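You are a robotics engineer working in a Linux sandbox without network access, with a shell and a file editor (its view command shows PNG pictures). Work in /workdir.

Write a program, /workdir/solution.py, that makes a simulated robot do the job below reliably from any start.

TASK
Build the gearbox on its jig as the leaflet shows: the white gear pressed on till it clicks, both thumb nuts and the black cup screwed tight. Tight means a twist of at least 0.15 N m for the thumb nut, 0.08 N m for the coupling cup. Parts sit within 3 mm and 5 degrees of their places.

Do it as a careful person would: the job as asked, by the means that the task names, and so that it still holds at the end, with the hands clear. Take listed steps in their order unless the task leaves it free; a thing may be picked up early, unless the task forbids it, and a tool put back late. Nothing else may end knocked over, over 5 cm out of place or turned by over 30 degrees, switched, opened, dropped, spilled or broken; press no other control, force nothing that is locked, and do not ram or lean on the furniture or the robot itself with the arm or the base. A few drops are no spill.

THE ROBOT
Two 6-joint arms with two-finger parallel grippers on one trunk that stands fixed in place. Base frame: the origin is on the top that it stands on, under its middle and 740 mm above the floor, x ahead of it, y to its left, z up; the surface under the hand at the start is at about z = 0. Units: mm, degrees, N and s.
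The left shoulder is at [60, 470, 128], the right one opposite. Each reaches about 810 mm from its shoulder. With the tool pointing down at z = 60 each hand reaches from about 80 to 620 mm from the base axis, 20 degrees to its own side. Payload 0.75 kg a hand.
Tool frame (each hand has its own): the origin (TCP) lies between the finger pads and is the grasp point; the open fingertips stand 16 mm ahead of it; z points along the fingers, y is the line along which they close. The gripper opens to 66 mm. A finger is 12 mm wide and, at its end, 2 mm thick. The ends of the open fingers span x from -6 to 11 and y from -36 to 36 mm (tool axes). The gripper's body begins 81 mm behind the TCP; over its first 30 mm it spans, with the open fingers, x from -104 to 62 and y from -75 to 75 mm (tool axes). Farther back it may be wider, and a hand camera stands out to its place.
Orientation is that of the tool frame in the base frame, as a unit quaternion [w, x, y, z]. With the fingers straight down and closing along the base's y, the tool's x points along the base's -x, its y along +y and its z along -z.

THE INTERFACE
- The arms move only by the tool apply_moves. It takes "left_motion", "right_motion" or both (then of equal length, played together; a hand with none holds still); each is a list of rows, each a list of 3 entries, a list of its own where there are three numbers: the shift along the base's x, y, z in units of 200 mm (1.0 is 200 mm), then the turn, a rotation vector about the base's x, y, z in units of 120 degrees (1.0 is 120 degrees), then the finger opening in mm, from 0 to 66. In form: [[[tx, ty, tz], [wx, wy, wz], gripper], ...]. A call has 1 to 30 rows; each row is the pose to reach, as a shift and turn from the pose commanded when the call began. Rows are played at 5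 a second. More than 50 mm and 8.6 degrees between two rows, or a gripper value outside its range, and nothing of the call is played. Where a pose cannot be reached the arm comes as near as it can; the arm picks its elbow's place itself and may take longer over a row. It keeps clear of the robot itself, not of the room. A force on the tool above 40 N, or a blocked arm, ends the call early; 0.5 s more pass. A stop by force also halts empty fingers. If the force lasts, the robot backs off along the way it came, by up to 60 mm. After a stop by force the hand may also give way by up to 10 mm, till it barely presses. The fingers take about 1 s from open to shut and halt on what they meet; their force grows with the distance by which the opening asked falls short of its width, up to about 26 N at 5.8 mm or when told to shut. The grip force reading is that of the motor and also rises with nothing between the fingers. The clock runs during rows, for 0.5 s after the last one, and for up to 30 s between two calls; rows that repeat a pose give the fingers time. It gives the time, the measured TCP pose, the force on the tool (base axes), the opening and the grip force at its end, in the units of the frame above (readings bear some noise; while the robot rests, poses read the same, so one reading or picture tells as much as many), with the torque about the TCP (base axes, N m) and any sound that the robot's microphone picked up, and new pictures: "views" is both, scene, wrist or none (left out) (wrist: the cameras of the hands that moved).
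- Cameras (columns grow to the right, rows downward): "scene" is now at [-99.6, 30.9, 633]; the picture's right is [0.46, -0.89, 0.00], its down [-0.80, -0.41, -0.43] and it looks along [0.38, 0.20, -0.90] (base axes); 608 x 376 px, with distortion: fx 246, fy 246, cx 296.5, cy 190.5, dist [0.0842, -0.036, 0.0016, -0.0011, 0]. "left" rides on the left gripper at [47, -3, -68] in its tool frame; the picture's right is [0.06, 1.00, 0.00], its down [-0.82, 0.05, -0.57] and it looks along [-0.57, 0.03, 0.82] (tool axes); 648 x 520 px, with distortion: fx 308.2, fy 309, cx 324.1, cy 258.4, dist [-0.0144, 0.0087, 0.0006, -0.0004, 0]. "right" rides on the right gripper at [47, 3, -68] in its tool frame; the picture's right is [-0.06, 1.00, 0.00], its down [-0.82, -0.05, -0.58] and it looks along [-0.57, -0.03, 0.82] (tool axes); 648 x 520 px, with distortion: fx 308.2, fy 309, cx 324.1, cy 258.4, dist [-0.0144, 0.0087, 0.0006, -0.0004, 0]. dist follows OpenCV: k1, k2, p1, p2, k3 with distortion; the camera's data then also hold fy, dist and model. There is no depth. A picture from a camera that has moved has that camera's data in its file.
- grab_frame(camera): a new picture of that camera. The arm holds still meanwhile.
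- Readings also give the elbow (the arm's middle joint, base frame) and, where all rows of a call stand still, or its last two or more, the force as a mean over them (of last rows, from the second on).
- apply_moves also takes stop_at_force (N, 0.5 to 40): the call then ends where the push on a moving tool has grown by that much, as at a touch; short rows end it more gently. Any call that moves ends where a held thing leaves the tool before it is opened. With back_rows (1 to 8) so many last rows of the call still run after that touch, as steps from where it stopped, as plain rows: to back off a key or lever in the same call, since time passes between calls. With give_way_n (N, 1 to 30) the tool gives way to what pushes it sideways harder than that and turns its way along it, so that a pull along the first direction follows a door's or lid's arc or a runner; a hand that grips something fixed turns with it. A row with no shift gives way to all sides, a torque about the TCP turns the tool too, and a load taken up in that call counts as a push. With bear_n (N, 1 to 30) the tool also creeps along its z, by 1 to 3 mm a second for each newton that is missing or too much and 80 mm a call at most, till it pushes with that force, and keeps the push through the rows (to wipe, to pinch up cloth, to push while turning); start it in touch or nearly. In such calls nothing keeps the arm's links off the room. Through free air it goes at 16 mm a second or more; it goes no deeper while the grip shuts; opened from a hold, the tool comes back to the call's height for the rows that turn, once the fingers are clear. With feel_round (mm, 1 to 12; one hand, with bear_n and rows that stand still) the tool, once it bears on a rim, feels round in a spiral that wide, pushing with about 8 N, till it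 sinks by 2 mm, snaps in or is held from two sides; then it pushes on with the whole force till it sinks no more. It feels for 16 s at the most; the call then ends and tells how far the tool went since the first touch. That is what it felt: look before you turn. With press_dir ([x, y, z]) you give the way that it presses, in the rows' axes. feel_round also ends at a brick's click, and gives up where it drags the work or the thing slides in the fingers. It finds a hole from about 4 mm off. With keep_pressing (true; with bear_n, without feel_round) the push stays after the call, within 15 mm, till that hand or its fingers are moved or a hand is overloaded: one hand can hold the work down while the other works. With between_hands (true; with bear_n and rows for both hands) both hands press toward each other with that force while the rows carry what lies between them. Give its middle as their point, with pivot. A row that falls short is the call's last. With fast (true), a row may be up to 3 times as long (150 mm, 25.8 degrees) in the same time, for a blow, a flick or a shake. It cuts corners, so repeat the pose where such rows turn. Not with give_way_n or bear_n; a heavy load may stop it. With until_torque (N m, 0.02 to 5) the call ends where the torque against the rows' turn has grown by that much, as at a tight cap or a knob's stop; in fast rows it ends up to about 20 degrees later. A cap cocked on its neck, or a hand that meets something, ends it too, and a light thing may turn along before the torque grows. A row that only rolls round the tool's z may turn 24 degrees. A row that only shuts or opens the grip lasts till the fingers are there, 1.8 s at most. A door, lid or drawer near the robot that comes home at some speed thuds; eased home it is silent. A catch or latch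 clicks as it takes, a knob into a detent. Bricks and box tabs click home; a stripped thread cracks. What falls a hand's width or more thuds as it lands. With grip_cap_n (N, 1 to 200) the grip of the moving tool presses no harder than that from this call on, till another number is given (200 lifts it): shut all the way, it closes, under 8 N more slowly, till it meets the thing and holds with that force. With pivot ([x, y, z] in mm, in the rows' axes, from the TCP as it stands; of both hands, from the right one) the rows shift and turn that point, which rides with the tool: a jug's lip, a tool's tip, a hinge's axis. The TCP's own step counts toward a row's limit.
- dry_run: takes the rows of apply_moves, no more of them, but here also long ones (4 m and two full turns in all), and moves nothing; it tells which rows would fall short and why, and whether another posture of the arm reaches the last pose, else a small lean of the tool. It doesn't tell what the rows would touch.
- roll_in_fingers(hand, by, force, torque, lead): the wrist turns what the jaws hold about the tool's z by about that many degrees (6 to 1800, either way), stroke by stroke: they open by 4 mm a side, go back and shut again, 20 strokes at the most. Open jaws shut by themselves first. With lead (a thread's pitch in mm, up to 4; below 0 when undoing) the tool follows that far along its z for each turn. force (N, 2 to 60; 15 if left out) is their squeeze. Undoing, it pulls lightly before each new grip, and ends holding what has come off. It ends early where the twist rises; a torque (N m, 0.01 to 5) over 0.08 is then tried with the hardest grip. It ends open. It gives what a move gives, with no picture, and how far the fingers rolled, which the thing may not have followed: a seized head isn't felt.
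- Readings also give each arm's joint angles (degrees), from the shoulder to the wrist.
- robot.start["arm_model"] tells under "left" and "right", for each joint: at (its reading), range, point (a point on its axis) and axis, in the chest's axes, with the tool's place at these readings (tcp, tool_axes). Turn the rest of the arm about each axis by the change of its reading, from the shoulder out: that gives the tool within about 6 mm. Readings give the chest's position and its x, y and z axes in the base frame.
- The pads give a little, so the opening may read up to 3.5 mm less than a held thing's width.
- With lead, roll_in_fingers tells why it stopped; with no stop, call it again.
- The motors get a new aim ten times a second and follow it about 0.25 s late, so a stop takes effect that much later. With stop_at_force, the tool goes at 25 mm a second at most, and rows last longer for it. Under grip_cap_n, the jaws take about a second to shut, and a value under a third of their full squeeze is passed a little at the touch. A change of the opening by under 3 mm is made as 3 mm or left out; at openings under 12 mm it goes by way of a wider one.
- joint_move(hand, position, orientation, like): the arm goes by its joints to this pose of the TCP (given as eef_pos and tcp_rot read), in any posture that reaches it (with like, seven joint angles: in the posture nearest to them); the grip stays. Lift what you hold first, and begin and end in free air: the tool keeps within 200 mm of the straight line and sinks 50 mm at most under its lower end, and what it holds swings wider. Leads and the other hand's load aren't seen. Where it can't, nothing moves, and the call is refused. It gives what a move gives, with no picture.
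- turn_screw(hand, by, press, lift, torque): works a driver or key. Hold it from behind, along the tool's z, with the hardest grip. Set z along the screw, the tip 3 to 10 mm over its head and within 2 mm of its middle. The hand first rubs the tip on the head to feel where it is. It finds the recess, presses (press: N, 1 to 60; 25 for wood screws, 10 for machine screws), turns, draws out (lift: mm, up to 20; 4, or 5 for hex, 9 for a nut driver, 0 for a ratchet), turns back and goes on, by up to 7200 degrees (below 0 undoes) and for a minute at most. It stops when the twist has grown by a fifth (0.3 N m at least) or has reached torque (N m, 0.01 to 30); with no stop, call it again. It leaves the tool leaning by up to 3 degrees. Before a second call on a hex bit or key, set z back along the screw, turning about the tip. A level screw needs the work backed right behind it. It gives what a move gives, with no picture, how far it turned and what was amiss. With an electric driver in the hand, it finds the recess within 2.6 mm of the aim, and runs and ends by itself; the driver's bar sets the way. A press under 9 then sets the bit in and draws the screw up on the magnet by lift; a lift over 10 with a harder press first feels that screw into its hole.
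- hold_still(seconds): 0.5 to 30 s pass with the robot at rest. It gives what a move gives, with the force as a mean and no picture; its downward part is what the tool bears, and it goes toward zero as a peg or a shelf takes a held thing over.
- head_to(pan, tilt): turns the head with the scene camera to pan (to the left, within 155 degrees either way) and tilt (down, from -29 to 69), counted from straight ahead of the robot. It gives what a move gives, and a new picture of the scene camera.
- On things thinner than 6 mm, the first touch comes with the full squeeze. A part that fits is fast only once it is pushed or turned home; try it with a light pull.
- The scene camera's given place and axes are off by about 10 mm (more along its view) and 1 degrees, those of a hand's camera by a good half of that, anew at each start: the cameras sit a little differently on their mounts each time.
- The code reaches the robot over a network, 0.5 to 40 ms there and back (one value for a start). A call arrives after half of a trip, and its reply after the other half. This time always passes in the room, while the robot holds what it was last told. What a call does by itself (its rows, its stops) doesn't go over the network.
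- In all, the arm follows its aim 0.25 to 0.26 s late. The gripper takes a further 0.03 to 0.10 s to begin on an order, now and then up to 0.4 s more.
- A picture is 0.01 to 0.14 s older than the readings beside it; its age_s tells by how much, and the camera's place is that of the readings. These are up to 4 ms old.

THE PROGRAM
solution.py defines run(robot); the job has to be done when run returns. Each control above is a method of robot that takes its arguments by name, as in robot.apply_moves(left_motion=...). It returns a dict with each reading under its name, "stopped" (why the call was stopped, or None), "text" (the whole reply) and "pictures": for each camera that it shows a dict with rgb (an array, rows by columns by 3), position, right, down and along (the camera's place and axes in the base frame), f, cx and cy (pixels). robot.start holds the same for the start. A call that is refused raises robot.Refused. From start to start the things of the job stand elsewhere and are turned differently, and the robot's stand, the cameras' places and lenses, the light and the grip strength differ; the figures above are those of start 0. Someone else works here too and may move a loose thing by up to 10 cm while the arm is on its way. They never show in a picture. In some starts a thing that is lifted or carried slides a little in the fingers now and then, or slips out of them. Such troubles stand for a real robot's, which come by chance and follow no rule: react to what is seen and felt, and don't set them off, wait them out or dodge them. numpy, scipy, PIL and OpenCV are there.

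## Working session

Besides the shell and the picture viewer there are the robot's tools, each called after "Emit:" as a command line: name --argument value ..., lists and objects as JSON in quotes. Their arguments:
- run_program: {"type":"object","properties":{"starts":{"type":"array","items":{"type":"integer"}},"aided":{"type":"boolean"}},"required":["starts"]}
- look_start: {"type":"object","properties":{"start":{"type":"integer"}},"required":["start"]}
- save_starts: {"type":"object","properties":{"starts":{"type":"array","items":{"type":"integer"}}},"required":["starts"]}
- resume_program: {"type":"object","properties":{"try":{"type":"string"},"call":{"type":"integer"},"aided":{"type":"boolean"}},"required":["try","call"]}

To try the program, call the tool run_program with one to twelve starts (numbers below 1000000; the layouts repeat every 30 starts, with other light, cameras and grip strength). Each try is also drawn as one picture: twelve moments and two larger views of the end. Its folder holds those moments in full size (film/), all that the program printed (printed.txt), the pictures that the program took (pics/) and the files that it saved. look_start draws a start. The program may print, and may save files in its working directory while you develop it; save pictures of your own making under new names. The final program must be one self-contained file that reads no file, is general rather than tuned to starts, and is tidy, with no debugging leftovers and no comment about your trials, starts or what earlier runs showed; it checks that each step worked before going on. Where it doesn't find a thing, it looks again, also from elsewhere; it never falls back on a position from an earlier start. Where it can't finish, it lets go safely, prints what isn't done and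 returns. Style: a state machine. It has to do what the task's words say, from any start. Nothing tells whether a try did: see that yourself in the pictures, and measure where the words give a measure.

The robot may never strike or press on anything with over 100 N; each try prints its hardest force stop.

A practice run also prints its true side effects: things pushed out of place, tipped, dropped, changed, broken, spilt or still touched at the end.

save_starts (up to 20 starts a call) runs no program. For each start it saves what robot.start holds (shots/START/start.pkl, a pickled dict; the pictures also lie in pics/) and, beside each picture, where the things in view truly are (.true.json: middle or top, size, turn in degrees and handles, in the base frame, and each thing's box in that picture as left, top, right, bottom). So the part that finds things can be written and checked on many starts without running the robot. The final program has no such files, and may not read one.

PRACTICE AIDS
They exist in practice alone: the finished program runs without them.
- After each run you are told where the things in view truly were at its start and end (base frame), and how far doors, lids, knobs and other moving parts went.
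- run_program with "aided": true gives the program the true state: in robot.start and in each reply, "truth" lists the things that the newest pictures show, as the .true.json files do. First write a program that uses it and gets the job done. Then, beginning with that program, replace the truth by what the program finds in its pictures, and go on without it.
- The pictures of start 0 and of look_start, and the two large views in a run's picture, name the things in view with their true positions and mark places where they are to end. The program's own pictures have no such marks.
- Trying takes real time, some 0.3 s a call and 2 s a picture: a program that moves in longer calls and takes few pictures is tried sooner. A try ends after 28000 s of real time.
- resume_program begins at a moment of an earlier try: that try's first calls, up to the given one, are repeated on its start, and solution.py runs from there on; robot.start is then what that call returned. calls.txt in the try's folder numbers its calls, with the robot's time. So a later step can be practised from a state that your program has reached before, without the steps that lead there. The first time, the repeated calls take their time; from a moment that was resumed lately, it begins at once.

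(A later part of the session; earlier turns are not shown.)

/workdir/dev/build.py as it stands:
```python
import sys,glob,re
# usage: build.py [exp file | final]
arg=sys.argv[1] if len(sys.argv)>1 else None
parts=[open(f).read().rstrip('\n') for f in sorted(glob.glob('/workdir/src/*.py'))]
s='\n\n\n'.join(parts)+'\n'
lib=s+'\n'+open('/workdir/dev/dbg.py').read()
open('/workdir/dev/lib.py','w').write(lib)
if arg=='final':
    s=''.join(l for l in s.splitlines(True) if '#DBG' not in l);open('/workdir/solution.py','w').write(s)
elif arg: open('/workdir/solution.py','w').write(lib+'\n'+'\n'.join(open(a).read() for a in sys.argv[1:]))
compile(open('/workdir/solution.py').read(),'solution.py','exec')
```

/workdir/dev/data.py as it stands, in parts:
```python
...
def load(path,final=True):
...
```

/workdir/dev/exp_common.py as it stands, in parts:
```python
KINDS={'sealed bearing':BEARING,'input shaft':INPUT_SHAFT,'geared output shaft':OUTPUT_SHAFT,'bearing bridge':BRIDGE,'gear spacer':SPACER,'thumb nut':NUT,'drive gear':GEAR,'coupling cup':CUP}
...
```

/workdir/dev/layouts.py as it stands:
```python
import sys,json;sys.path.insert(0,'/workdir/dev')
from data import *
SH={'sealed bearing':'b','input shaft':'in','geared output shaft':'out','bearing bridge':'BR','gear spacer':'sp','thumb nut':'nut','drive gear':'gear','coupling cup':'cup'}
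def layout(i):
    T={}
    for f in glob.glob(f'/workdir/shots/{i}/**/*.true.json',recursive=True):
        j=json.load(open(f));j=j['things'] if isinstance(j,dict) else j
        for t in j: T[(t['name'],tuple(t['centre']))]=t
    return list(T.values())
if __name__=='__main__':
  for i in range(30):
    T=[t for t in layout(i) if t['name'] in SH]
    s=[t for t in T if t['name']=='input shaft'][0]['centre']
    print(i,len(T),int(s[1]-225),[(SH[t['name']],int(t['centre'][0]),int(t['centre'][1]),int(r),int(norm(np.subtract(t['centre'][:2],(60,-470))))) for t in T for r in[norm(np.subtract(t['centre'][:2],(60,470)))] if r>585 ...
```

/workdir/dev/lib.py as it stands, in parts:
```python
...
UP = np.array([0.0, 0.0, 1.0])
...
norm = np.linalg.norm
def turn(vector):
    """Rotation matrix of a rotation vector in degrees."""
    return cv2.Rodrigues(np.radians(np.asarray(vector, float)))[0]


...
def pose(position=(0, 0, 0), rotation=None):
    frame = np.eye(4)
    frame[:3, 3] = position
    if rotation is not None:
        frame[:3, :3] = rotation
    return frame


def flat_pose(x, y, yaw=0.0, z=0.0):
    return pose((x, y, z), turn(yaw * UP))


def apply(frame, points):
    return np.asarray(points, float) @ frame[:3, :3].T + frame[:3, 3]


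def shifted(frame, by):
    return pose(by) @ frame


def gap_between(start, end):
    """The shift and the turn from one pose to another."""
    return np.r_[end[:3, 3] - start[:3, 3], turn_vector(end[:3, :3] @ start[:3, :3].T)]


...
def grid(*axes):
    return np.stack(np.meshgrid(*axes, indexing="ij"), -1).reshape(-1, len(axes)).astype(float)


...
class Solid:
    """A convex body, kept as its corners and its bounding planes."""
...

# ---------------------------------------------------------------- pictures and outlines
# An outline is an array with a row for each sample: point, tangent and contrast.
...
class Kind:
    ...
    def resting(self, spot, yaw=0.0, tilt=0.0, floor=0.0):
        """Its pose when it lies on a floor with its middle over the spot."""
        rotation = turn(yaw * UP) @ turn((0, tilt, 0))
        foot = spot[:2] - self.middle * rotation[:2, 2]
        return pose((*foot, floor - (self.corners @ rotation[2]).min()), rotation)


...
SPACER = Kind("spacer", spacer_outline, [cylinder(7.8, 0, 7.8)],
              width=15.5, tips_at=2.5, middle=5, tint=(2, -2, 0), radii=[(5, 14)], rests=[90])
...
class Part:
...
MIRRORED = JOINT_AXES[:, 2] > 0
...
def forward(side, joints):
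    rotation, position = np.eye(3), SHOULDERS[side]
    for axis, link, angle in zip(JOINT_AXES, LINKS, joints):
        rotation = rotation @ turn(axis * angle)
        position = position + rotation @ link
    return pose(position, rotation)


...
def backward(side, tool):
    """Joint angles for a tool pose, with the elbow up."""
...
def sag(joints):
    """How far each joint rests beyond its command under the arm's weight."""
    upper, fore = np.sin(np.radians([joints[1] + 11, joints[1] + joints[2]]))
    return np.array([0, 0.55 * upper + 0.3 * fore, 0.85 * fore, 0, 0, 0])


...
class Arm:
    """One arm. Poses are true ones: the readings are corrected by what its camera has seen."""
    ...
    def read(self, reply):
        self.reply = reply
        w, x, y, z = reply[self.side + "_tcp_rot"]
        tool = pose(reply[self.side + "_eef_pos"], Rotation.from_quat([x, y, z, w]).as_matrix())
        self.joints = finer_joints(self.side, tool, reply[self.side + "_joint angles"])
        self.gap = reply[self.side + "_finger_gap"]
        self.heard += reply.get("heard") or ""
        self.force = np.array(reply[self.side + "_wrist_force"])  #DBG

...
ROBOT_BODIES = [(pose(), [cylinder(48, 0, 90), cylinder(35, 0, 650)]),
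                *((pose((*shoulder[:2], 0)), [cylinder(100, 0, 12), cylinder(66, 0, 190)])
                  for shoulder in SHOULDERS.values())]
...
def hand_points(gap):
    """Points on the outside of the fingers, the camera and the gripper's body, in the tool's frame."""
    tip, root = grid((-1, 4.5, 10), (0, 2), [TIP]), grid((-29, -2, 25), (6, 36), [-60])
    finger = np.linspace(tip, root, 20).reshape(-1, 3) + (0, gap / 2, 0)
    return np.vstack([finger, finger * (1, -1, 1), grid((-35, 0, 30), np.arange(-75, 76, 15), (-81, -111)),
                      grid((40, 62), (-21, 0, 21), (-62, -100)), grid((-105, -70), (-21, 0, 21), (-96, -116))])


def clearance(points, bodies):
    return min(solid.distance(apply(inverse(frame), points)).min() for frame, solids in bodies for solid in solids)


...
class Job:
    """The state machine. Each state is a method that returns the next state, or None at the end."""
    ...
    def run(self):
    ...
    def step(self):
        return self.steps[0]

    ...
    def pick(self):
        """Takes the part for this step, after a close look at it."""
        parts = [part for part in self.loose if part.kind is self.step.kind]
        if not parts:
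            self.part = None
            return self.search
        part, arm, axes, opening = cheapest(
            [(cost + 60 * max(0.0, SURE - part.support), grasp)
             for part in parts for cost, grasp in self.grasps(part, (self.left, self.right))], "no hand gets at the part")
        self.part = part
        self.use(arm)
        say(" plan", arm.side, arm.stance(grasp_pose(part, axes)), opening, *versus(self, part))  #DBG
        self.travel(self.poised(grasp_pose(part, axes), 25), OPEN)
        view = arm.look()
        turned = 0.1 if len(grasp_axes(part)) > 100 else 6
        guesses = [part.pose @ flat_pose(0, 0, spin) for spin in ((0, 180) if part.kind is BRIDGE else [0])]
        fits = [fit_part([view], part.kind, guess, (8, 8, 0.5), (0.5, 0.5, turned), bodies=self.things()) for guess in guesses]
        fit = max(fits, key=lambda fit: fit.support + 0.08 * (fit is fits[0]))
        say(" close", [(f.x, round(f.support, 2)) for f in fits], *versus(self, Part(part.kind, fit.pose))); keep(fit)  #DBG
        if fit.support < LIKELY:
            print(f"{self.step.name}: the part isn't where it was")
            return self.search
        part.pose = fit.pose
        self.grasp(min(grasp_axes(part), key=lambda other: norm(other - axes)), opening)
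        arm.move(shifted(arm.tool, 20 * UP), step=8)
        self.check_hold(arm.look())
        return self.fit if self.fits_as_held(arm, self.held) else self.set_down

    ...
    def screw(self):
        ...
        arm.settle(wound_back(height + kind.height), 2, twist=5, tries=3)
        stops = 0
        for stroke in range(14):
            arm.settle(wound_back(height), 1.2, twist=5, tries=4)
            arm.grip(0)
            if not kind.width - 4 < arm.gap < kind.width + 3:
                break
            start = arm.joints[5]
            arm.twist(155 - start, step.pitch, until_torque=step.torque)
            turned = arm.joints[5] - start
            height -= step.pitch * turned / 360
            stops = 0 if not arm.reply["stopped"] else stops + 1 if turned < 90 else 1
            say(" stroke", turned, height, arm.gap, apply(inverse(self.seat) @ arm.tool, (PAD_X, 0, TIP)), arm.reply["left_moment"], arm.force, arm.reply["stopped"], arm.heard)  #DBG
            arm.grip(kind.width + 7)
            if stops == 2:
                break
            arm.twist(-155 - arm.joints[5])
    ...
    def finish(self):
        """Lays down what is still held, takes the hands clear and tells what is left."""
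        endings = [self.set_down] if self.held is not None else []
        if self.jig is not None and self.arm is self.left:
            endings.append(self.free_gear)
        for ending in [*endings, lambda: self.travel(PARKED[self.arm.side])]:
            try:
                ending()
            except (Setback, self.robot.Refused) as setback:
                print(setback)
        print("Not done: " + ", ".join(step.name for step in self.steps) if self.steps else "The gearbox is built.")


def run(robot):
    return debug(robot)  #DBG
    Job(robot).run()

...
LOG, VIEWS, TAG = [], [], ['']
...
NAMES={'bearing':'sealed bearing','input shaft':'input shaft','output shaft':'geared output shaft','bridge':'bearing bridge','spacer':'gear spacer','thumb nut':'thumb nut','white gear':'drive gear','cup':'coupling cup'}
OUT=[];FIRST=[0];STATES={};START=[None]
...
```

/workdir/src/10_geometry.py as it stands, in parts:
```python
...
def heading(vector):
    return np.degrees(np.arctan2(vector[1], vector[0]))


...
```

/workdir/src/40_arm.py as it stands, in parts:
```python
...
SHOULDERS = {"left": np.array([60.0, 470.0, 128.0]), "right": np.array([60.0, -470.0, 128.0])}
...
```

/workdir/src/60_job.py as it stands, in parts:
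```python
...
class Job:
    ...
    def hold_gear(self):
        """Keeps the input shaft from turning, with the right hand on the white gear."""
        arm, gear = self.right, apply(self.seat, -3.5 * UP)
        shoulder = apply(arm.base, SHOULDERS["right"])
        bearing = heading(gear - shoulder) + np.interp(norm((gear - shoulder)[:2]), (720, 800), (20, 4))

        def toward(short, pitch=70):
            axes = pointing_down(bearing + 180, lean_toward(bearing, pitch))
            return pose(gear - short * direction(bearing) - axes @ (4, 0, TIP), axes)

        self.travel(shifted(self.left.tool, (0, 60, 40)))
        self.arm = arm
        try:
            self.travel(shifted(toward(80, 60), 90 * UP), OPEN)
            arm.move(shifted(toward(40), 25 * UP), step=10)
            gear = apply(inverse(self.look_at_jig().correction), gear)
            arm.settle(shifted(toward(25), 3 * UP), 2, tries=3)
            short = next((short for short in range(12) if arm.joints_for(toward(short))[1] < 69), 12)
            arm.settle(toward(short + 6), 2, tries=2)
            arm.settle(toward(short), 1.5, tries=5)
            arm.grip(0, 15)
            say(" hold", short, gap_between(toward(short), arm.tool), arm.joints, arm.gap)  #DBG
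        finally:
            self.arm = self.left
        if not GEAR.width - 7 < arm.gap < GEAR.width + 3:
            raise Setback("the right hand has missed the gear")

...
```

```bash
    odd=[l[:160] for l in r['text'].splitlines() if ': [' not in l and not l.startswith(('left_','right_','time','stops so')) and 'torque grew' not in l]
    if odd: say('  !!',odd)
def note(job,state):
    TAG[0]=f'{state.__name__} {job.step.name}';say('##',TAG[0],LOG[-1]['reply']['time'] if LOG else 0)
    P=lambda p:p and (p.kind.name,p.pose.copy(),p.support)
    STATES[len(LOG)+FIRST[0]]=dict(state=state.__name__,arms={a.side:(a.base,a.offsets,a.mount,a.command.copy(),a.opening,a.heard) for a in(job.left,job.right)},arm=job.arm.side,jig=job.jig,steps=len(job.steps),
        loose=[P(p) for p in job.loose],fitted=[P(p) for p in job.fitted],part=P(job.part),index=[k for k,p in enumerate(job.loose) if p is job.part],stands=[s[0] for s in job.stands],held=job.held,fastened=job.fastened)
def keep(fit):
    if hasattr(fit,'outline'): VIEWS[-1].setdefault('fits',[]).append((fit.outline_for.__name__,[inverse(v.correction)@fit.pose for v in fit.views]))
def versus(job,part):
    tr=START[0].get('truth');c=apply(part.pose,UP*part.kind.height/2);head=(part.kind.name,c.round(),round(tilt_of(part.pose)),round(part.support,2))
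    if not tr: return head
    s=[t for t in tr if t['name']=='input shaft'][0]['centre'];W=job.jig@pose((75-s[0],225-s[1],0))
    for v in VIEWS[::-1]:
        T=[t for t in v['truth'] or [] if t['name']==NAMES[part.kind.name]]
        t=min(T,key=lambda t:norm(apply(W,t['centre'])-c),default=None)
        if t and (norm(apply(W,t['centre'])-c)<25 or part.kind not in(BEARING,NUT)): return (*head,'| err',(c-apply(W,t['centre'])).round(1),'tilt',t['tilt'],t['foot_top_z'],'' if v is VIEWS[-1] else 'old')
    return (*head,'| NO TRUTH')
RESUME=None
def debug(robot):
    START[0]=robot.start
    if RESUME:
        d=pickle.load(open(f'/workdir/runs/{RESUME[0]}/log.pkl','rb'));s=d['states'][RESUME[1]];FIRST[0]=RESUME[1];now=robot.start;robot.start=START[0]=d['start']
    job=Job(robot)
    if RESUME:
        K={st.kind.name:st.kind for st in STEPS};P=lambda p:p and Part(K[p[0]],*p[1:])
        for a in(job.left,job.right):
            a.read(now);a.base,a.offsets,a.mount,a.command,a.opening,a.heard=s['arms'][a.side]
        job.arm=getattr(job,s['arm']);job.jig=s['jig'];job.surveyed=True;job.steps=job.steps[-s['steps']:];job.loose=[P(p) for p in s['loose']];job.fitted=[P(p) for p in s['fitted']]
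        job.part=job.loose[s['index'][0]] if s['index'] else P(s['part']);job.stands=[(f,STAND_SOLIDS) for f in s['stands']];job.held=s['held'];job.fastened=s['fastened'];job.survey=getattr(job,RESUME[2] if len(RESUME)>2 else s['state'])
    try: job.run()
    finally: say('END',time.process_time());dump(robot,cal=(job.jig,job.left.offsets,job.left.mount),right=(job.right.base,job.right.offsets,job.right.mount),states=STATES,first=FIRST[0])
E
python dev/build.py && grep -n "INPUT_Y\|OUTPUT_Y\|POSTS_Y" src/30_jig.py | head -3; cat dev/dimfit.py | head -45
```

```text
5:INPUT_Y, OUTPUT_Y = 21.5, -16.2
6:POSTS_Y = (62.3, -60.55)
9:              *(cylinder(7.5, 0, SHOULDER_TOP, (0, y)) for y in POSTS_Y),
import sys;sys.path.insert(0,'dev')
from dims import *
def dimfit(items,model,p,solids=(),free=(0,1,5),iters=(3,2.5,2,1.5,1.5,1.5)):
    """items: [view,pose]; model(p,eye)->outline of fixed length"""
    p=np.array(p,float);free=list(free)
    for reach in iters:
        H=np.eye(len(p))*.2;g=np.zeros(len(p));keep=[];sup=[]
        for it in items:
            v,P=it;eye=apply(inverse(P),v.camera[:3,3]);o=model(p,eye);seen=v.sees(apply(P,o[:,:3]),[(P,solids)])
            def place(y):
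                x=np.zeros(6);x[free]=y;return nudged(P)(x)
            px,Jm=jacobian(lambda y:v.project(apply(place(y[len(p):]),model(y[:len(p)],eye)[seen,:3])),np.r_[p,np.zeros(len(free))])
            nr=trace(v,o[seen],inverse(v.camera)@P)[1];S=np.einsum('sck,sc->sk',Jm,nr)
            off,st=edges_near(v,px,nr,o[seen,6],reach);b=(st/(1+(off/reach*1.5)**2)).argmax(1);k=np.arange(len(b));f=off[k,b]
            w=3*np.tanh(st[k,b]/25)/(1+(f/reach*2)**2)**2
            A=S.T@(S*w[:,None])+1e-3*np.eye(S.shape[1]);r=S.T@(w*f);n=len(p);Ci=inverse(A[n:,n:])
            H+=A[:n,:n]-A[:n,n:]@Ci@A[n:,:n];g+=r[:n]-A[:n,n:]@Ci@r[n:];keep.append((it,P,Ci,A[n:,:n],r[n:]));sup.append(((abs(f)<.9)&(st[k,b]>0)).mean())
        dp=np.linalg.solve(H,g);p+=dp
        for it,P,Ci,B,r in keep:
            x=np.zeros(6);x[free]=Ci@(r-B@dp);it[1]=nudged(P)(x)
    print('p',p,'\nsd',np.sqrt(np.diag(inverse(H))),'\nsupport',np.array(sup));return p
def draw(v,o,P,half=60,sc=4,hits=None):
    px=v.project(apply(P,o[:,:3]));c=(px.min(0)+px.max(0))/2
    M=np.array([[sc,0,half*sc-c[0]*sc],[0,sc,half*sc-c[1]*sc]]);im=cv2.warpAffine(bgr(v),M,(int(2*half*sc),)*2,flags=cv2.INTER_CUBIC)
    for k,q in enumerate(px): cv2.circle(im,tuple(np.round((M@[*q,1])*8).astype(int)),10,(0,255,0) if hits is None or hits[k] else (0,0,255),-1,cv2.LINE_AA,3)
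    return im[::-1,::-1]
def seen_views(nm,maxd):
    for d in D:
        for t in d['start']['truth']:
            if t['name']==nm and t['tilt']<5:
                P=d['W']@flat_pose(*t['centre'][:2],t['yaw'],t['foot_top_z'][0])
                for v in d['V']:
                    if norm(v.camera[:3,3]-P[:3,3])<maxd and v.sees(apply(P,grid((-30,30),(-15,15),(0,10)))).all(): yield [v,P]
if __name__=='__main__':
    def bridge(p,eye):
        hw,hl,zt,y0,y1,pi,po,zf,rh,yp,rp,rr=p
        return np.vstack([line((hw,-hl,zt),(hw,y0,zt),BLUE,6),line((hw,y0,12),(hw,y1,12),BLUE,12),line((hw,y1,zt),(hw,hl,zt),BLUE,6),line((hw,hl,zt),(-hw,hl,zt),BLUE,8),
           line((-hw,hl,zt),(-hw,y1,zt),BLUE,6),line((-hw,y1,12),(-hw,y0,12),BLUE,12),line((-hw,y0,zt),(-hw,-hl,zt),BLUE,6),line((-hw,-hl,zt),(hw,-hl,zt),BLUE,8)]),np.vstack([
           line((hw,y1,12),(-hw,y1,12),ANY,8),line((hw,y0,12),(-hw,y0,12),ANY,8),*(ring(rh,zf,NOT_BLUE,20,(0,y)) for y in(pi,po)),*(ring(rr,12,ANY,24,(0,y)) for y in(pi,po)),*(ring(rp,zt,DARK,14,(0,y)) for y in(yp,-yp))])
    def bm(p,eye):
        a,b=bridge(p,eye);return np.vstack([silhouette(a,0,eye),b])
    it=[[v,P@flat_pose(0,0,90)] for v,P in seen_views('bearing bridge',290)]
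    p=dimfit(it,bm,[19,72,8,-36.5,40,20.6,-17.1,7.5,6.5,61.4,3.3,13.7],[box((-18.5,18.5),(-71,71),(0,6.5))],free=(0,1,2,5))
    it.sort(key=lambda a:norm(a[0].camera[:3,3]-a[1][:3,3]))
    mont([draw(v,bm(p,apply(inverse(P),v.camera[:3,3])),P,190,2) for v,P in it[:2]],2)
```

```bash
cd /workdir && cat > dev/fake.py <<'E'
import sys;sys.path.insert(0,'/workdir/dev')
import lib,os
from layouts import *
os.chdir('/tmp')
BY={v:k for k,v in NAMES.items()}
class Fake:
    class Refused(Exception): pass
    def __init__(s,i):
        s.start=pickle.load(open(f'/workdir/shots/{i}/start.pkl','rb'));s.start.pop('truth',None);s.cmd={};s.gap={'left':66,'right':66};s.t=0;s.worst={};s.q={}
        for side in s.gap: a=Arm(s,side);s.cmd[side]=forward(side,a.command)
    def apply_moves(s,left_motion=None,right_motion=None,**o):
        side='left' if left_motion else 'right';rows=left_motion or right_motion;T0=prev=s.cmd[side];job=s.job;assert len(rows)<=30
        for sh,w,g in rows:
            T=pose(T0[:3,3]+200*np.array(sh),turn(120*np.array(w))@T0[:3,:3]);d=gap_between(prev,T);k=3 if o.get('fast') else 1
            assert norm(d[:3])<50*k and norm(d[3:])<8.6*k and 0<=g<=66,(d,g,TAG);prev=T;q=backward(side,T)
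            m=min(69.9-q[1],177-q[2],q[2]-12,125-q[4],q[4]-7,174-abs(q[5]),110-abs(q[3]))
            if m<0: s.worst[side,TAG[0],'joint']=q.round()
            if job.surveyed:
                pts=apply(forward(side,q+sag(q)),hand_points(g));c=clearance(pts,ROBOT_BODIES+s.walls)
                if c<3: s.worst[side,TAG[0],'room']=min(round(c),s.worst.get((side,TAG[0],'room'),9))
        if 'bear_n' in o: T=shifted(T,-4*UP)
        s.cmd[side]=T;s.gap[side]=g or (job.step.kind.width if side==job.arm.side and 'screw' not in TAG[0] or side=='left' else 39);s.t+=len(rows)*.2+.5
        r=dict(stopped='torque grew' if 'until_torque' in o else None,text='',time=s.t,pictures=s.start['pictures'],left_moment=[0,0,0])
        if 'until_torque' in o:
            s.n=getattr(s,'n',0)+1
            if s.n%2==0: s.cmd[side]=T0
        for sd in s.gap:
            q=backward(sd,s.cmd[sd]);q=q+sag(q+sag(q));T=forward(sd,q);x,y,z,w=Rotation.from_matrix(T[:3,:3]).as_quat()
            r.update({sd+'_eef_pos':T[:3,3],sd+'_tcp_rot':[w,x,y,z],sd+'_joint angles':np.insert(q*np.where(MIRRORED&(sd=='left'),-1,1),2,0),sd+'_finger_gap':s.gap[sd],sd+'_wrist_force':[0,0,0]})
        return r
class F:
    def __init__(s,p): s.pose,s.support,s.share,s.x=p,.9,1,np.zeros(1)
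for i in (map(int,sys.argv[1:])):
    T=layout(i);sh=[t for t in T if t['name']=='input shaft'][0]['centre'];J=pose((sh[0]-75,sh[1]-225,0))
    parts=[Part(KINDS[t['name']],KINDS[t['name']].resting(np.array(t['centre']),t['yaw']+90,33*(t['tilt']>9),t['foot_top_z'][0]*(t['tilt']<9))) for t in T if t['name'] in KINDS]
    if len(parts)<12: parts.append(Part(SPACER,pose((508,-45,0))))
    class Cal:
        def __init__(s,a,j): s.jig,s.sights,s.fingers,s.miss,s.x=J,[1]*5,1,0,0
        add_fingers=add_sight=add_jig=lambda s,v:True
    lib.Calibration=Cal;lib.find_jig=lambda v:F(J);lib.Fit=lambda *a:F(J);lib.fit_part=lambda v,k,g,*a,**kw:F(g);lib.find_parts=lambda k,*a:[p for p in parts if p.kind is k]
    LOG.clear();VIEWS.clear();OUT.clear();rb=Fake(i);START[0]=rb.start;job=rb.job=Job(rb);t0=time.time()
    rb.walls=[(flat_pose(*t['centre'][:2],t['yaw']+90),[Solid(np.vstack([grid((-96,96),(-210,210),[0]),grid((38,96),(-210,210),[265])]))]) for t in T if 'leaflet' in t['name']]
    op=job.left.bear
    def bear(*a,**k): op(*a,**k);job.left.heard='snap'
    job.left.bear=bear
    import io,contextlib;b=io.StringIO()
    with contextlib.redirect_stdout(b): job.run()
    L=open('out.txt').read().splitlines();rel=[(L[k-1].split('set_down ')[1].rsplit(' ',1)[0]) for k,l in enumerate(L) if ' down ' in l and 'set_down' in L[k-1]]
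    print(i,len(LOG),int(rb.t),int(time.time()-t0),b.getvalue().replace('The gearbox is built.\n','ok')[-200:],rel,rb.worst,flush=True)
E
python dev/fake.py 2 2>&1 | tail -20
```

```text
2 428 774 16 ok ['bridge', 'second thumb nut'] {('right', 'screw black cup', 'joint'): array([ 55.,  32.,  93., 114.,  31.,  51.])}
```

```bash
cd /workdir && sed -i "s#os.chdir('/tmp')#os.makedirs(f'/tmp/f{sys.argv[1]}',exist_ok=True);os.chdir(f'/tmp/f{sys.argv[1]}')#" dev/fake.py && (OMP_NUM_THREADS=1 python dev/fake.py $(seq 0 14) > /tmp/a 2>&1 & OMP_NUM_THREADS=1 python dev/fake.py $(seq 15 29) > /tmp/b 2>&1; wait; cat /tmp/a /tmp/b | sed 's/array//g; s/screw black cup/cup/; s/\., */ /g' | cut -c1-330); grep -h " hold" /tmp/f*/out.txt
```

```text
0 398 716 15 ok [] {}
1 435 793 21 ok ['bridge', 'second thumb nut'] {}
2 428 774 43 ok ['bridge', 'second thumb nut'] {('right', 'cup', 'joint'): ([ 55 32 93 114 31 51.])}
3 420 763 50 ok ['black cup'] {('right', 'cup', 'joint'): ([ 68 48 57 59 7 119.])}
4 420 768 28 ok ['bridge'] {}
5 399 720 31 ok [] {}
6 415 748 33 ok ['second thumb nut'] {}
7 416 753 34 ok ['bridge'] {}
8 416 759 37 ok ['second thumb nut'] {}
9 468 861 35 ok ['bridge', 'second thumb nut', 'white gear', 'black cup'] {}
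10 398 715 40 ok [] {}
11 419 762 29 ok ['second thumb nut'] {}
12 399 724 31 ok [] {}
13 467 865 43 ok ['bridge', 'upper input bearing', 'spacer', 'black cup'] {('right', 'cup', 'joint'): ([ 55 32 93 114 31 51.])}
14 402 734 24 ok [] {('right', 'cup', 'joint'): ([ 68 48 57 59 7 119.])}
15 438 804 16 ok ['bridge', 'spacer'] {}
16 436 801 21 ok ['bridge', 'black cup'] {}
17 398 716 32 ok [] {}
18 435 794 56 ok ['second thumb nut', 'spacer'] {}
19 399 723 29 ok [] {}
20 414 752 38 ok ['second thumb nut'] {}
21 433 796 37 ok ['bridge', 'spacer'] {}
22 416 756 40 ok ['bridge'] {}
23 401 725 68 ok [] {('right', 'cup', 'joint'): ([ 68 48 57 59 7 119.])}
24 446 829 46 ok ['bridge', 'white gear', 'black cup'] {('right', 'cup', 'joint'): ([ 58 25 100 112 32 52.])}
25 436 798 28 ok ['bridge', 'second thumb nut'] {}
26 413 743 29 ok ['second thumb nut'] {('right', 'cup', 'joint'): ([ 55 32 93 114 31 51.])}
27 419 770 25 ok ['bridge'] {}
28 400 724 23 ok [] {}
29 432 791 38 ok ['bridge', 'black cup'] {}
[379]  hold 8 [-0. -0. -0. -0.  0.  0.] [ 68.73  68.54  28.55  21.59  13.94 157.14] 39
[409]  hold 0 [-0. -0. -0. -0.  0. -0.] [ 59.87  48.2   69.22 100.45  26.23  68.27] 39
```

```bash
cd /workdir && python - <<'E'
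s=open('src/60_job.py').read()
s=s.replace('''        shoulder = apply(arm.base, SHOULDERS["right"])
        bearing = heading(gear - shoulder) + np.interp(norm((gear - shoulder)[:2]), (720, 800), (20, 4))

        def toward(short, pitch=70):
''','''        stretch = (gear - apply(arm.base, SHOULDERS["right"]))[:2]

        def toward(short, pitch=70):
            """The hand comes from the side as far as its reach allows, which keeps the wrist bent."""
            bearing = heading(stretch) + np.interp(norm(stretch) - short, (720, 800), (20, 4))
''')
open('src/60_job.py','w').write(s)
E
echo > dev/none.py; python dev/build.py dev/none.py
```

```text
(no output)
```

Emit:
run_program --starts '[0,2,7,9,23]' --aided true

```text
start 0: the program ran to its end; ended at 1852 s after 762 calls; force stops 1, the hardest at 40 N; side effects: none; picture: runs/028_start0/film.png
truly, at the start (base frame, mm): sealed bearing middle [465.0, 271.0, 4.0], turned 163.0 degrees; sealed bearing middle [279.0, 496.0, 4.0], turned -120.0 degrees; sealed bearing middle [282.0, 46.0, 4.0], turned -81.0 degrees; sealed bearing middle [384.0, 72.0, 4.0], turned -101.0 degrees; input shaft middle [410.0, 445.0, 43.0], turned -90.0 degrees; geared output shaft middle [194.0, 297.0, 29.0], turned -163.0 degrees; bearing bridge middle [172.0, -83.0, 6.0], turned -98.0 degrees; gear spacer middle [248.0, 147.0, 4.0], turned 73.0 degrees; thumb nut middle [200.0, 369.0, 7.0], turned 26.0 degrees; thumb nut middle [337.0, 355.0, 7.0], turned 131.0 degrees; drive gear middle [217.0, 80.0, 5.0], turned -170.0 degrees; coupling cup middle [239.0, -55.0, 14.0], turned -79.0 degrees; yellow-ringed slick tyre middle [425.0, -306.0, 24.0], turned -90.0 degrees; car leaflet middle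 [626.0, -470.0, 133.0], turned -90.0 degrees; engine cowl middle [335.0, -310.0, 18.0], turned -90.0 degrees; red-ringed slick tyre middle [425.0, -230.0, 24.0], turned -90.0 degrees
truly, at the end (base frame, mm): sealed bearing middle [335.0, 204.0, 58.0], turned -106.0 degrees; sealed bearing middle [335.0, 242.0, 58.0], turned -97.0 degrees; input shaft middle [335.0, 242.0, 51.0], turned -168.0 degrees; geared output shaft middle [335.0, 204.0, 42.0], turned -145.0 degrees; bearing bridge middle [335.0, 221.0, 52.0], turned -90.0 degrees; thumb nut middle [335.0, 160.0, 60.0], turned -27.0 degrees; thumb nut middle [335.0, 282.0, 60.0], turned 75.0 degrees; drive gear middle [217.0, 80.0, 5.0], turned -170.0 degrees; coupling cup middle [239.0, -55.0, 14.0], turned -79.0 degrees; engine cowl middle [335.0, -310.0, 18.0], turned -90.0 degrees; yellow-ringed slick tyre middle [425.0, -306.0, 24.0], turned -90.0 degrees; shim tin middle [125.0, 677.0, 9.0], turned -82.0 degrees; front aerofoil middle [239.0, -265.0, 8.0], turned -90.0 degrees; car leaflet middle [626.0, -470.0, 133.0], turned -90.0 degrees; spares box right back ear middle [241.0, 757.0, 2.0], turned to 0.0 degrees (shut 90.0, open 0.0); spares box right lid wing middle [332.0, 767.0, 2.0], turned to 0.0 degrees (shut 90.0, open 0.0)
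truly, parts that move: spares box right lid wing turns from 90 (shut) to 0 (open) degrees: 0 at the start, 0 to 0 on the way, 0 at the end; spares box right back ear turns from 90 (shut) to 0 (open) degrees: 0 at the start, 0 to 0 on the way, 0 at the end; spares box right side turns from 90 (shut) to 0 (open) degrees: 0 at the start, 0 to 0 on the way, 0 at the end; spares box right front ear turns from 90 (shut) to 0 (open) degrees: -0 at the start, -0 to -0 on the way, -0 at the end
bridge: stopped in row 5 (left hand): the held thing left the tool; the commanded pose is now the measured one
upper output bearing: the part doesn't go down
upper output bearing: 2.0 mm high, 0.3 mm aside, 4 degrees askew
upper input bearing: the part doesn't go down
spacer: the part isn't at its seat
spacer: stopped in row 16 (left hand): the force on the tool passed its limit at 40 N (the readings are from after the stop); the commanded pose is now the measured one
spacer: the part isn't where it was
spacer: not found
Not done: spacer, white gear, black cup

start 2: the program ran to its end; ended at 1145 s after 355 calls; force stops 0; side effects: none; picture: runs/028_start2/film.png
truly, at the start (base frame, mm): sealed bearing middle [342.0, 295.0, 4.0], turned 127.0 degrees; sealed bearing middle [244.0, 134.0, 4.0], turned -89.0 degrees; sealed bearing middle [416.0, 200.0, 4.0], turned -146.0 degrees; sealed bearing middle [140.0, 335.0, 4.0], turned 132.0 degrees; input shaft middle [410.0, 345.0, 43.0], turned -90.0 degrees; geared output shaft middle [395.0, 35.0, 26.0], turned 112.0 degrees; bearing bridge middle [288.0, -193.0, 6.0], turned -31.0 degrees; gear spacer middle [418.0, 107.0, 4.0], turned 96.0 degrees; thumb nut middle [208.0, 73.0, 7.0], turned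 100.0 degrees; thumb nut middle [488.0, 8.0, 7.0], turned 143.0 degrees; drive gear middle [347.0, -51.0, 5.0], turned 160.0 degrees; coupling cup middle [236.0, 177.0, 14.0], turned 173.0 degrees; left side pod middle [321.0, -325.0, 12.0], turned -90.0 degrees; red-ringed slick tyre middle [425.0, -330.0, 24.0], turned -90.0 degrees; gearbox leaflet middle [619.0, 120.0, 133.0], turned -90.0 degrees; front aerofoil middle [239.0, -365.0, 8.0], turned -90.0 degrees
truly, at the end (base frame, mm): sealed bearing middle [342.0, 295.0, 4.0], turned 127.0 degrees; sealed bearing middle [335.0, 142.0, 20.0], turned -87.0 degrees; sealed bearing middle [416.0, 200.0, 4.0], turned -146.0 degrees; input shaft middle [410.0, 345.0, 43.0], turned -90.0 degrees; geared output shaft middle [339.0, 98.0, 47.0], turned 89.0 degrees; bearing bridge middle [288.0, -193.0, 6.0], turned -31.0 degrees; gear spacer middle [418.0, 107.0, 4.0], turned 96.0 degrees; thumb nut middle [208.0, 73.0, 7.0], turned 100.0 degrees; thumb nut middle [488.0, 8.0, 7.0], turned 143.0 degrees; drive gear middle [347.0, -51.0, 5.0], turned 160.0 degrees; coupling cup middle [236.0, 177.0, 14.0], turned 173.0 degrees; engine cowl middle [335.0, -410.0, 18.0], turned -90.0 degrees; yellow-ringed slick tyre middle [425.0, -406.0, 24.0], turned -90.0 degrees; spares box right back ear middle [241.0, 657.0, 2.0], turned to 0.0 degrees (shut 90.0, open 0.0); spares box right lid wing middle [332.0, 667.0, 2.0], turned to 0.0 degrees (shut 90.0, open 0.0); left side pod middle [321.0, -325.0, 12.0], turned -90.0 degrees
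truly, parts that move: spares box right back ear turns from 90 (shut) to 0 (open) degrees: 0 at the start, 0 to 0 on the way, 0 at the end; spares box right lid wing turns from 90 (shut) to 0 (open) degrees: 0 at the start, 0 to 0 on the way, 0 at the end; spares box right side turns from 90 (shut) to 0 (open) degrees: 0 at the start, 0 to 0 on the way, 0 at the end
output shaft: the part isn't at its seat
output shaft: no hand gets at the part
output shaft: no hand gets at the part
output shaft: no hand gets at the part
output shaft: no hand gets at the part
output shaft: the part isn't at its seat
output shaft: no hand gets at the part
output shaft: no hand gets at the part
output shaft: the part isn't at its seat
output shaft: no hand gets at the part
output shaft: the part isn't at its seat
output shaft: no hand gets at the part
Not done: output shaft, input shaft, bridge, first thumb nut, second thumb nut, upper output bearing, upper input bearing, spacer, white gear, black cup

start 7: the program ran to its end; ended at 683 s after 273 calls; force stops 0; side effects: none; picture: runs/028_start7/film.png
truly, at the start (base frame, mm): sealed bearing middle [294.0, 56.0, 4.0], turned -85.0 degrees; sealed bearing middle [460.0, 374.0, 4.0], turned -90.0 degrees; sealed bearing middle [230.0, 185.0, 4.0], turned -29.0 degrees; sealed bearing middle [336.0, 362.0, 4.0], turned -110.0 degrees; input shaft middle [410.0, 445.0, 43.0], turned -90.0 degrees; geared output shaft middle [119.0, 358.0, 29.0], turned 88.0 degrees; bearing bridge middle [396.0, -111.0, 6.0], turned 126.0 degrees; gear spacer middle [285.0, 256.0, 4.0], turned -8.0 degrees; thumb nut middle [420.0, 264.0, 7.0], turned 91.0 degrees; thumb nut middle [184.0, 286.0, 7.0], turned 55.0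 degrees; drive gear middle [384.0, 61.0, 5.0], turned 0.0 degrees; coupling cup middle [429.0, 22.0, 14.0], turned 90.0 degrees; yellow-ringed slick tyre middle [425.0, -306.0, 24.0], turned -90.0 degrees; car leaflet middle [626.0, -470.0, 133.0], turned -90.0 degrees; engine cowl middle [335.0, -310.0, 18.0], turned -90.0 degrees; red-ringed slick tyre middle [425.0, -230.0, 24.0], turned -90.0 degrees
truly, at the end (base frame, mm): sealed bearing middle [335.0, 242.0, 20.0], turned -83.0 degrees; sealed bearing middle [460.0, 374.0, 4.0], turned -90.0 degrees; sealed bearing middle [335.0, 205.0, 20.0], turned -37.0 degrees; sealed bearing middle [336.0, 362.0, 4.0], turned -110.0 degrees; input shaft middle [410.0, 445.0, 43.0], turned -90.0 degrees; geared output shaft middle [214.0, 200.0, 26.0], turned 89.0 degrees; bearing bridge middle [396.0, -111.0, 6.0], turned 126.0 degrees; gear spacer middle [285.0, 256.0, 4.0], turned -8.0 degrees; thumb nut middle [420.0, 264.0, 7.0], turned 91.0 degrees; thumb nut middle [184.0, 286.0, 7.0], turned 55.0 degrees; drive gear middle [384.0, 61.0, 5.0], turned 0.0 degrees; coupling cup middle [429.0, 22.0, 14.0], turned 90.0 degrees; engine cowl middle [335.0, -310.0, 18.0], turned -90.0 degrees; yellow-ringed slick tyre middle [425.0, -306.0, 24.0], turned -90.0 degrees; car leaflet middle [626.0, -470.0, 133.0], turned -90.0 degrees; shim tin middle [125.0, 677.0, 9.0], turned -82.0 degrees
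truly, parts that move: spares box right lid wing turns from 90 (shut) to 0 (open) degrees: 0 at the start, 0 to 0 on the way, 0 at the end; spares box right back ear turns from 90 (shut) to 0 (open) degrees: 0 at the start, 0 to 0 on the way, 0 at the end; spares box right side turns from 90 (shut) to 0 (open) degrees: 0 at the start, 0 to 0 on the way, 0 at the end
output shaft: the part doesn't go down
output shaft: the part doesn't go down
output shaft: the part doesn't go down
output shaft: the part doesn't go down
output shaft: the part doesn't go down
output shaft: the part doesn't go down
output shaft: the part doesn't go down
output shaft: the part doesn't go down
output shaft: the part doesn't go down
output shaft: the part doesn't go down
Not done: output shaft, input shaft, bridge, first thumb nut, second thumb nut, upper output bearing, upper input bearing, spacer, white gear, black cup

start 9: the program ran to its end; ended at 1442 s after 641 calls; force stops 0; side effects: none; picture: runs/028_start9/film.png
truly, at the start (base frame, mm): sealed bearing middle [256.0, 160.0, 4.0], turned -155.0 degrees; sealed bearing middle [232.0, 225.0, 4.0], turned -109.0 degrees; sealed bearing middle [309.0, 382.0, 4.0], turned 167.0 degrees; sealed bearing middle [411.0, 67.0, 4.0], turned 46.0 degrees; input shaft middle [410.0, 395.0, 43.0], turned -90.0 degrees; geared output shaft middle [449.0, 239.0, 29.0], turned 82.0 degrees; bearing bridge middle [184.0, -175.0, 6.0], turned -88.0 degrees; gear spacer middle [181.0, 204.0, 4.0], turned -166.0 degrees; thumb nut middle [326.0, -123.0, 7.0], turned 154.0 degrees; thumb nut middle [162.0, 128.0, 7.0], turned -135.0 degrees; drive gear middle [431.0, -89.0, 5.0], turned 74.0 degrees; coupling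 cup middle [297.0, -193.0, 14.0], turned 73.0 degrees; left side pod middle [321.0, -275.0, 12.0], turned -90.0 degrees; red-ringed slick tyre middle [425.0, -280.0, 24.0], turned -90.0 degrees; gearbox leaflet middle [619.0, 170.0, 133.0], turned -90.0 degrees; front aerofoil middle [239.0, -315.0, 8.0], turned -90.0 degrees
truly, at the end (base frame, mm): sealed bearing middle [335.0, 192.0, 20.0], turned -92.0 degrees; sealed bearing middle [223.0, 145.0, 4.0], turned 144.0 degrees; sealed bearing middle [335.0, 155.0, 58.0], turned 91.0 degrees; input shaft middle [335.0, 192.0, 51.0], turned -164.0 degrees; geared output shaft middle [335.0, 154.0, 42.0], turned 97.0 degrees; bearing bridge middle [335.0, 171.0, 52.0], turned -90.0 degrees; gear spacer middle [181.0, 204.0, 4.0], turned -166.0 degrees; thumb nut middle [335.0, 110.0, 60.0], turned 158.0 degrees; thumb nut middle [335.0, 232.0, 60.0], turned -146.0 degrees; drive gear middle [431.0, -89.0, 5.0], turned 74.0 degrees; coupling cup middle [297.0, -193.0, 14.0], turned 73.0 degrees; engine cowl middle [336.0, -360.0, 18.0], turned -90.0 degrees; yellow-ringed slick tyre middle [425.0, -356.0, 24.0], turned -90.0 degrees; spares box right lid wing middle [332.0, 717.0, 2.0], turned to 0.0 degrees (shut 90.0, open 0.0); spares box right back ear middle [241.0, 707.0, 2.0], turned to 0.0 degrees (shut 90.0, open 0.0); red-ringed slick tyre middle [425.0, -280.0, 24.0], turned -90.0 degrees
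truly, parts that move: spares box right lid wing turns from 90 (shut) to 0 (open) degrees: 0 at the start, 0 to 0 on the way, 0 at the end; spares box right back ear turns from 90 (shut) to 0 (open) degrees: 0 at the start, 0 to 0 on the way, 0 at the end; spares box right side turns from 90 (shut) to 0 (open) degrees: 0 at the start, 0 to 0 on the way, 0 at the end; spares box lid turns from 90 (shut) to 0 (open) degrees: 0 at the start, 0 to 0 on the way, 0 at the end
upper output bearing: 2.2 mm high, 1.1 mm aside, 4 degrees askew
upper output bearing: the part doesn't go down
upper output bearing: the part doesn't go down
upper output bearing: the part doesn't go down
Not done: upper output bearing, upper input bearing, spacer, white gear, black cup

start 23: the program ran to its end; ended at 1656 s after 673 calls; force stops 0; side effects: none; picture: runs/028_start23/film.png
truly, at the start (base frame, mm): sealed bearing middle [446.0, 98.0, 4.0], turned 91.0 degrees; sealed bearing middle [306.0, 471.0, 4.0], turned -13.0 degrees; sealed bearing middle [318.0, 424.0, 4.0], turned 6.0 degrees; sealed bearing middle [412.0, 181.0, 4.0], turned -100.0 degrees; input shaft middle [410.0, 495.0, 43.0], turned -90.0 degrees; geared output shaft middle [327.0, 583.0, 29.0], turned 146.0 degrees; bearing bridge middle [185.0, 107.0, 6.0], turned -126.0 degrees; gear spacer middle [449.0, 246.0, 4.0], turned -157.0 degrees; thumb nut middle [407.0, 253.0, 7.0], turned -98.0 degrees; thumb nut middle [407.0, 33.0, 7.0], turned 109.0 degrees; drive gear middle [217.0, 274.0, 5.0], turned -17.0 degrees; coupling cup middle [378.0, 133.0, 14.0], turned -24.0 degrees; car leaflet middle [626.0, -420.0, 133.0], turned -90.0 degrees; yellow-ringed slick tyre middle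 [425.0, -256.0, 24.0], turned -90.0 degrees; engine cowl middle [335.0, -260.0, 18.0], turned -90.0 degrees; gearbox leaflet middle [611.0, 301.0, 133.0], turned -92.0 degrees
truly, at the end (base frame, mm): sealed bearing middle [240.0, 198.0, 13.0], turned 115.0 degrees; sealed bearing middle [335.0, 254.0, 58.0], turned -95.0 degrees; input shaft middle [335.0, 292.0, 51.0], turned -176.0 degrees; geared output shaft middle [335.0, 255.0, 42.0], turned 87.0 degrees; bearing bridge middle [335.0, 271.0, 52.0], turned -90.0 degrees; gear spacer middle [449.0, 246.0, 4.0], turned -157.0 degrees; thumb nut middle [335.0, 332.0, 60.0], turned -156.0 degrees; thumb nut middle [335.0, 210.0, 60.0], turned 23.0 degrees; drive gear middle [217.0, 274.0, 5.0], turned -17.0 degrees; coupling cup middle [378.0, 133.0, 14.0], turned -24.0 degrees; engine cowl middle [335.0, -260.0, 18.0], turned -90.0 degrees; yellow-ringed slick tyre middle [425.0, -256.0, 24.0], turned -90.0 degrees; car leaflet middle [626.0, -420.0, 133.0], turned -90.0 degrees; shim tin middle [125.0, 727.0, 9.0], turned -82.0 degrees; front aerofoil middle [239.0, -215.0, 8.0], turned -90.0 degrees; spares box right back ear middle [241.0, 807.0, 2.0], turned to 0.0 degrees (shut 90.0, open 0.0)
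truly, parts that move: spares box right lid wing turns from 90 (shut) to 0 (open) degrees: 0 at the start, 0 to 0 on the way, 0 at the end; spares box right back ear turns from 90 (shut) to 0 (open) degrees: 0 at the start, 0 to 0 on the way, 0 at the end; spares box right side turns from 90 (shut) to 0 (open) degrees: 0 at the start, 0 to 0 on the way, 0 at the end; spares box lid turns from 90 (shut) to 0 (open) degrees: 0 at the start, 0 to 0 on the way, 0 at the end
upper output bearing: 2.3 mm high, 0.1 mm aside, 4 degrees askew
upper output bearing: the part doesn't go down
upper output bearing: the part doesn't go down
upper output bearing: the part doesn't go down
upper output bearing: the part doesn't go down
upper output bearing: the part doesn't go down
upper output bearing: stopped in row 9 (left hand): the held thing left the tool; the commanded pose is now the measured one
upper input bearing: the part isn't where it was
upper input bearing: not found
Not done: upper input bearing, spacer, white gear, black cup
```

```bash
cd /workdir; cat > dev/o.sh <<'E'
#!/bin/bash
# o.sh run from to [grep]
awk -v a=$2 -v b=$3 '{n=substr($1,2,length($1)-2)+0; if(n>=a&&n<=b) print}' /workdir/runs/$1/out.txt | grep -E "${4:-.}" | sed -E 's/np\.float64//g; s/array//g; s/([0-9]\.[0-9])[0-9]( |\]|,)/\1\2/g; s/ +/ /g; s/\[ /[/g; s/\. / /g; s/ \]/]/g; s/-0 /0 /g' | cut -c1-170
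E
chmod +x dev/o.sh; sed -i 's/s\/(\[0-9\]\\.\[0-9\])\[0-9\]( |\\\]|,)\/\\1\\2\/g; //' dev/o.sh; dev/o.sh 028_start0 0 135 | grep -v have
```

```text
[0] ## survey lower output bearing 0
[33] cal 8 True 0.21 [-0.07 0.09 -0.49 -0.54 1.89 6.59 -6.44 3.4 0.13 -0.2 0.25 -7.94 -11.59 -2.18]
[56] cal 6 True 0.24 [-0.47 0.49 2.57 -3.02 0.02 4.8 4.25 -1.17 -0.1 -0.21 0.1 -9.79 26.4 -0.05]
[58] ## pick lower output bearing 124.6
[58] plan left [-62.4 482.54 -110 -60 0 0 0] 41.5 bearing [282 45 4.] 0 0.98 | err [0.2 -0.4 -0.1] tilt 0 [0.0, 8.0] 
[61] close [(([0.52, 0.65, 0.32, -0.14, -0.28, 0 , -0]), (1.0))] bearing [283 46 4.] 0 1.0 | err [0.7 0.2 0.2] tilt 0 [0.0, 8.0] 
[67] grasp [-0.13 -0.27 -0.03 0.06 0.01 -0.34]
[70] held 25.0 [0.09 -0.08 0.08 -0.15 -0.69 -0.01 0] 0.99 1.0 bearing [282 46 22.] 1 1.0 | err [0 0 -0.2] tilt 1 [18.0, 26.0] 
[70] ## fit lower output bearing 178.1
[73] jig [-0.11 0.13 0.35 -0.18 0.25 -0.1] 0.83 0.51
[73] held 25.0 [-0.08 0.08 0.15 0.2 0 0.02 0] 0.95 1.0 bearing [334 203 29.] 0 1.0 | err [0.3 0 -0.1] tilt 1 [25.0, 34.0] 
[75] over 4 [-0.34 0.12 6.81 -0.04 0.14 0.88]
[76] dip [0.47 -0.04 5.12 0.02 0.07 0.86] [-4.5 4.4 0.8]
[77] scr [2.64 -3.08 3.78 -0.74 -0.8 1.1] [-2.4 1.9 5.5]
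[78] scr [0.22 0.44 1.59 -0.71 -0.66 1.07] [-2.7 2.7 4.9]
[80] ## check lower output bearing 205.2
[82] jig [-0.09 0.15 0.22 -0.09 0.18 0.06] 0.9 0.7
[84] jig [0.05 0.32 -0.05 0.05 0.06 0.1] 0.92 0.83
[84] check [0.21 0.4 -0.55] 0.92 1.0 1.0 bearing [336 203 19.] 1 0.98 | err [0.2 0.2 -0.6] tilt 0 [16.0, 24.0] 
[84] ## pick lower input bearing 210.7
[84] plan left [6.41 224.89 -110.01 0 0 0 0] 41.5 bearing [280 495 4.] 0 1.0 | err [-0.5 -0.3 -0.1] tilt 0 [0.0, 8.0] 
[86] close [(([-0.51, -0.56, 0.23, -0.01, -0.3 , 0 , -0]), (1.0))] bearing [280 495 4.] 0 1.0 | err [-1 -0.8 0.1] tilt 0 [0.0, 8.0] 
[92] grasp [0.23 -0.69 0.73 0.09 -0.1 -0.37]
[95] held 25.0 [0.52 -0.07 -0.02 -0.01 -0.23 0 -0] 0.97 1.0 bearing [280 494 25.] 0 1.0 | err [-1.2 -0.3 0.2] tilt 0 [21.0, 29.0] 
[95] ## fit lower input bearing 233.6
[98] jig [-0.06 0.07 0.34 0.06 0.23 0.04] 0.85 0.51
[98] held 25.0 [-0.11 0 0.05 -0.02 -0.14 0 0] 0.97 1.0 bearing [335 240 29.] 0 1.0 | err [-0.2 -0.4 -0.2] tilt 1 [25.0, 34.0] 
[102] over 4 [-0.13 0.51 6.84 -0.45 0 -59.44]
[103] dip [-0.49 -0.14 4.94 -0.25 0.04 -59.46] [-1.2 1.5 3.3]
[104] scr [1.63 -3.63 3.73 -0.45 -1 -59.28] [4 -2.1 9.7]
[105] scr [-0.2 0.93 1.23 -0.32 -0.75 -59.12] [-0.5 -1 1.8]
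[107] ## check lower input bearing 264.9
[109] jig [0.07 0.16 0.41 0.06 0.2 0.02] 0.91 0.76
[111] jig [-0.05 0.08 -0.23 -0.01 0.06 0.03] 0.94 0.84
[111] check [0.35 0.41 -0.44] 1.05 1.0 1.0 bearing [336 241 19.] 1 1.0 | err [0.3 0 -0.5] tilt 0 [16.0, 24.0] 
[111] ## pick output shaft 270.5
[111] plan left [-52.38 221.79 -77.35 -60 0 0 0] 25 output shaft [194 297 28.] 0 0.75 | err [-1.2 0.2 -1] tilt 0 [0.0, 57.0] 
[113] close [(([0.97, -0.83, 1.08, 0.11, 0.25, 0 , 3.39]), (0.7))] output shaft [195 296 29.] 0 1.0 | err [-0.2 -0.7 0.1] tilt 0 [0.0, 57.0] 
[118] grasp [-0.5 0.69 -0.19 -0.05 -0.02 -0.16]
[121] held 9.0 [0.75 -0.14 0.05 -0.21 -0.89 0.01 -0.1] 0.77 0.7 output shaft [194 297 48.] 0 1.0 | err [-0.3 0.2 0.2] tilt 1 [19.0, 77.0] 
[121] ## fit output shaft 287.9
[125] jig [0.07 0.29 -0.1 -0.11 0.16 -0.01] 0.9 0.43
[125] held 9.0 [0.17 0.06 0.44 -0.08 1.74 0.06 -1.58] 0.64 0.71 output shaft [337 203 58.] 2 1.0 | err [0 0.9 -0.2] tilt 1 [29.0, 87.0] 
[130] over 11 [-0.3 0.71 13.15 0.08 0.09 2.21]
[131] dip [1.07 -0.95 12.84 -0.22 -0.21 2.25] [0.7 1.2 2.3]
[132] scr [2.97 -2.1 11.76 -0.76 -0.99 2.43] [3.8 -3.7 6.5]
[133] scr [0.24 -0.01 6.14 -1.03 -1.15 2.38] [1.2 -0.6 2.6]
[134] scr [-0.59 0.65 0.94 -0.86 -1.1 2.1] [0.4 -0.6 5.1]
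```

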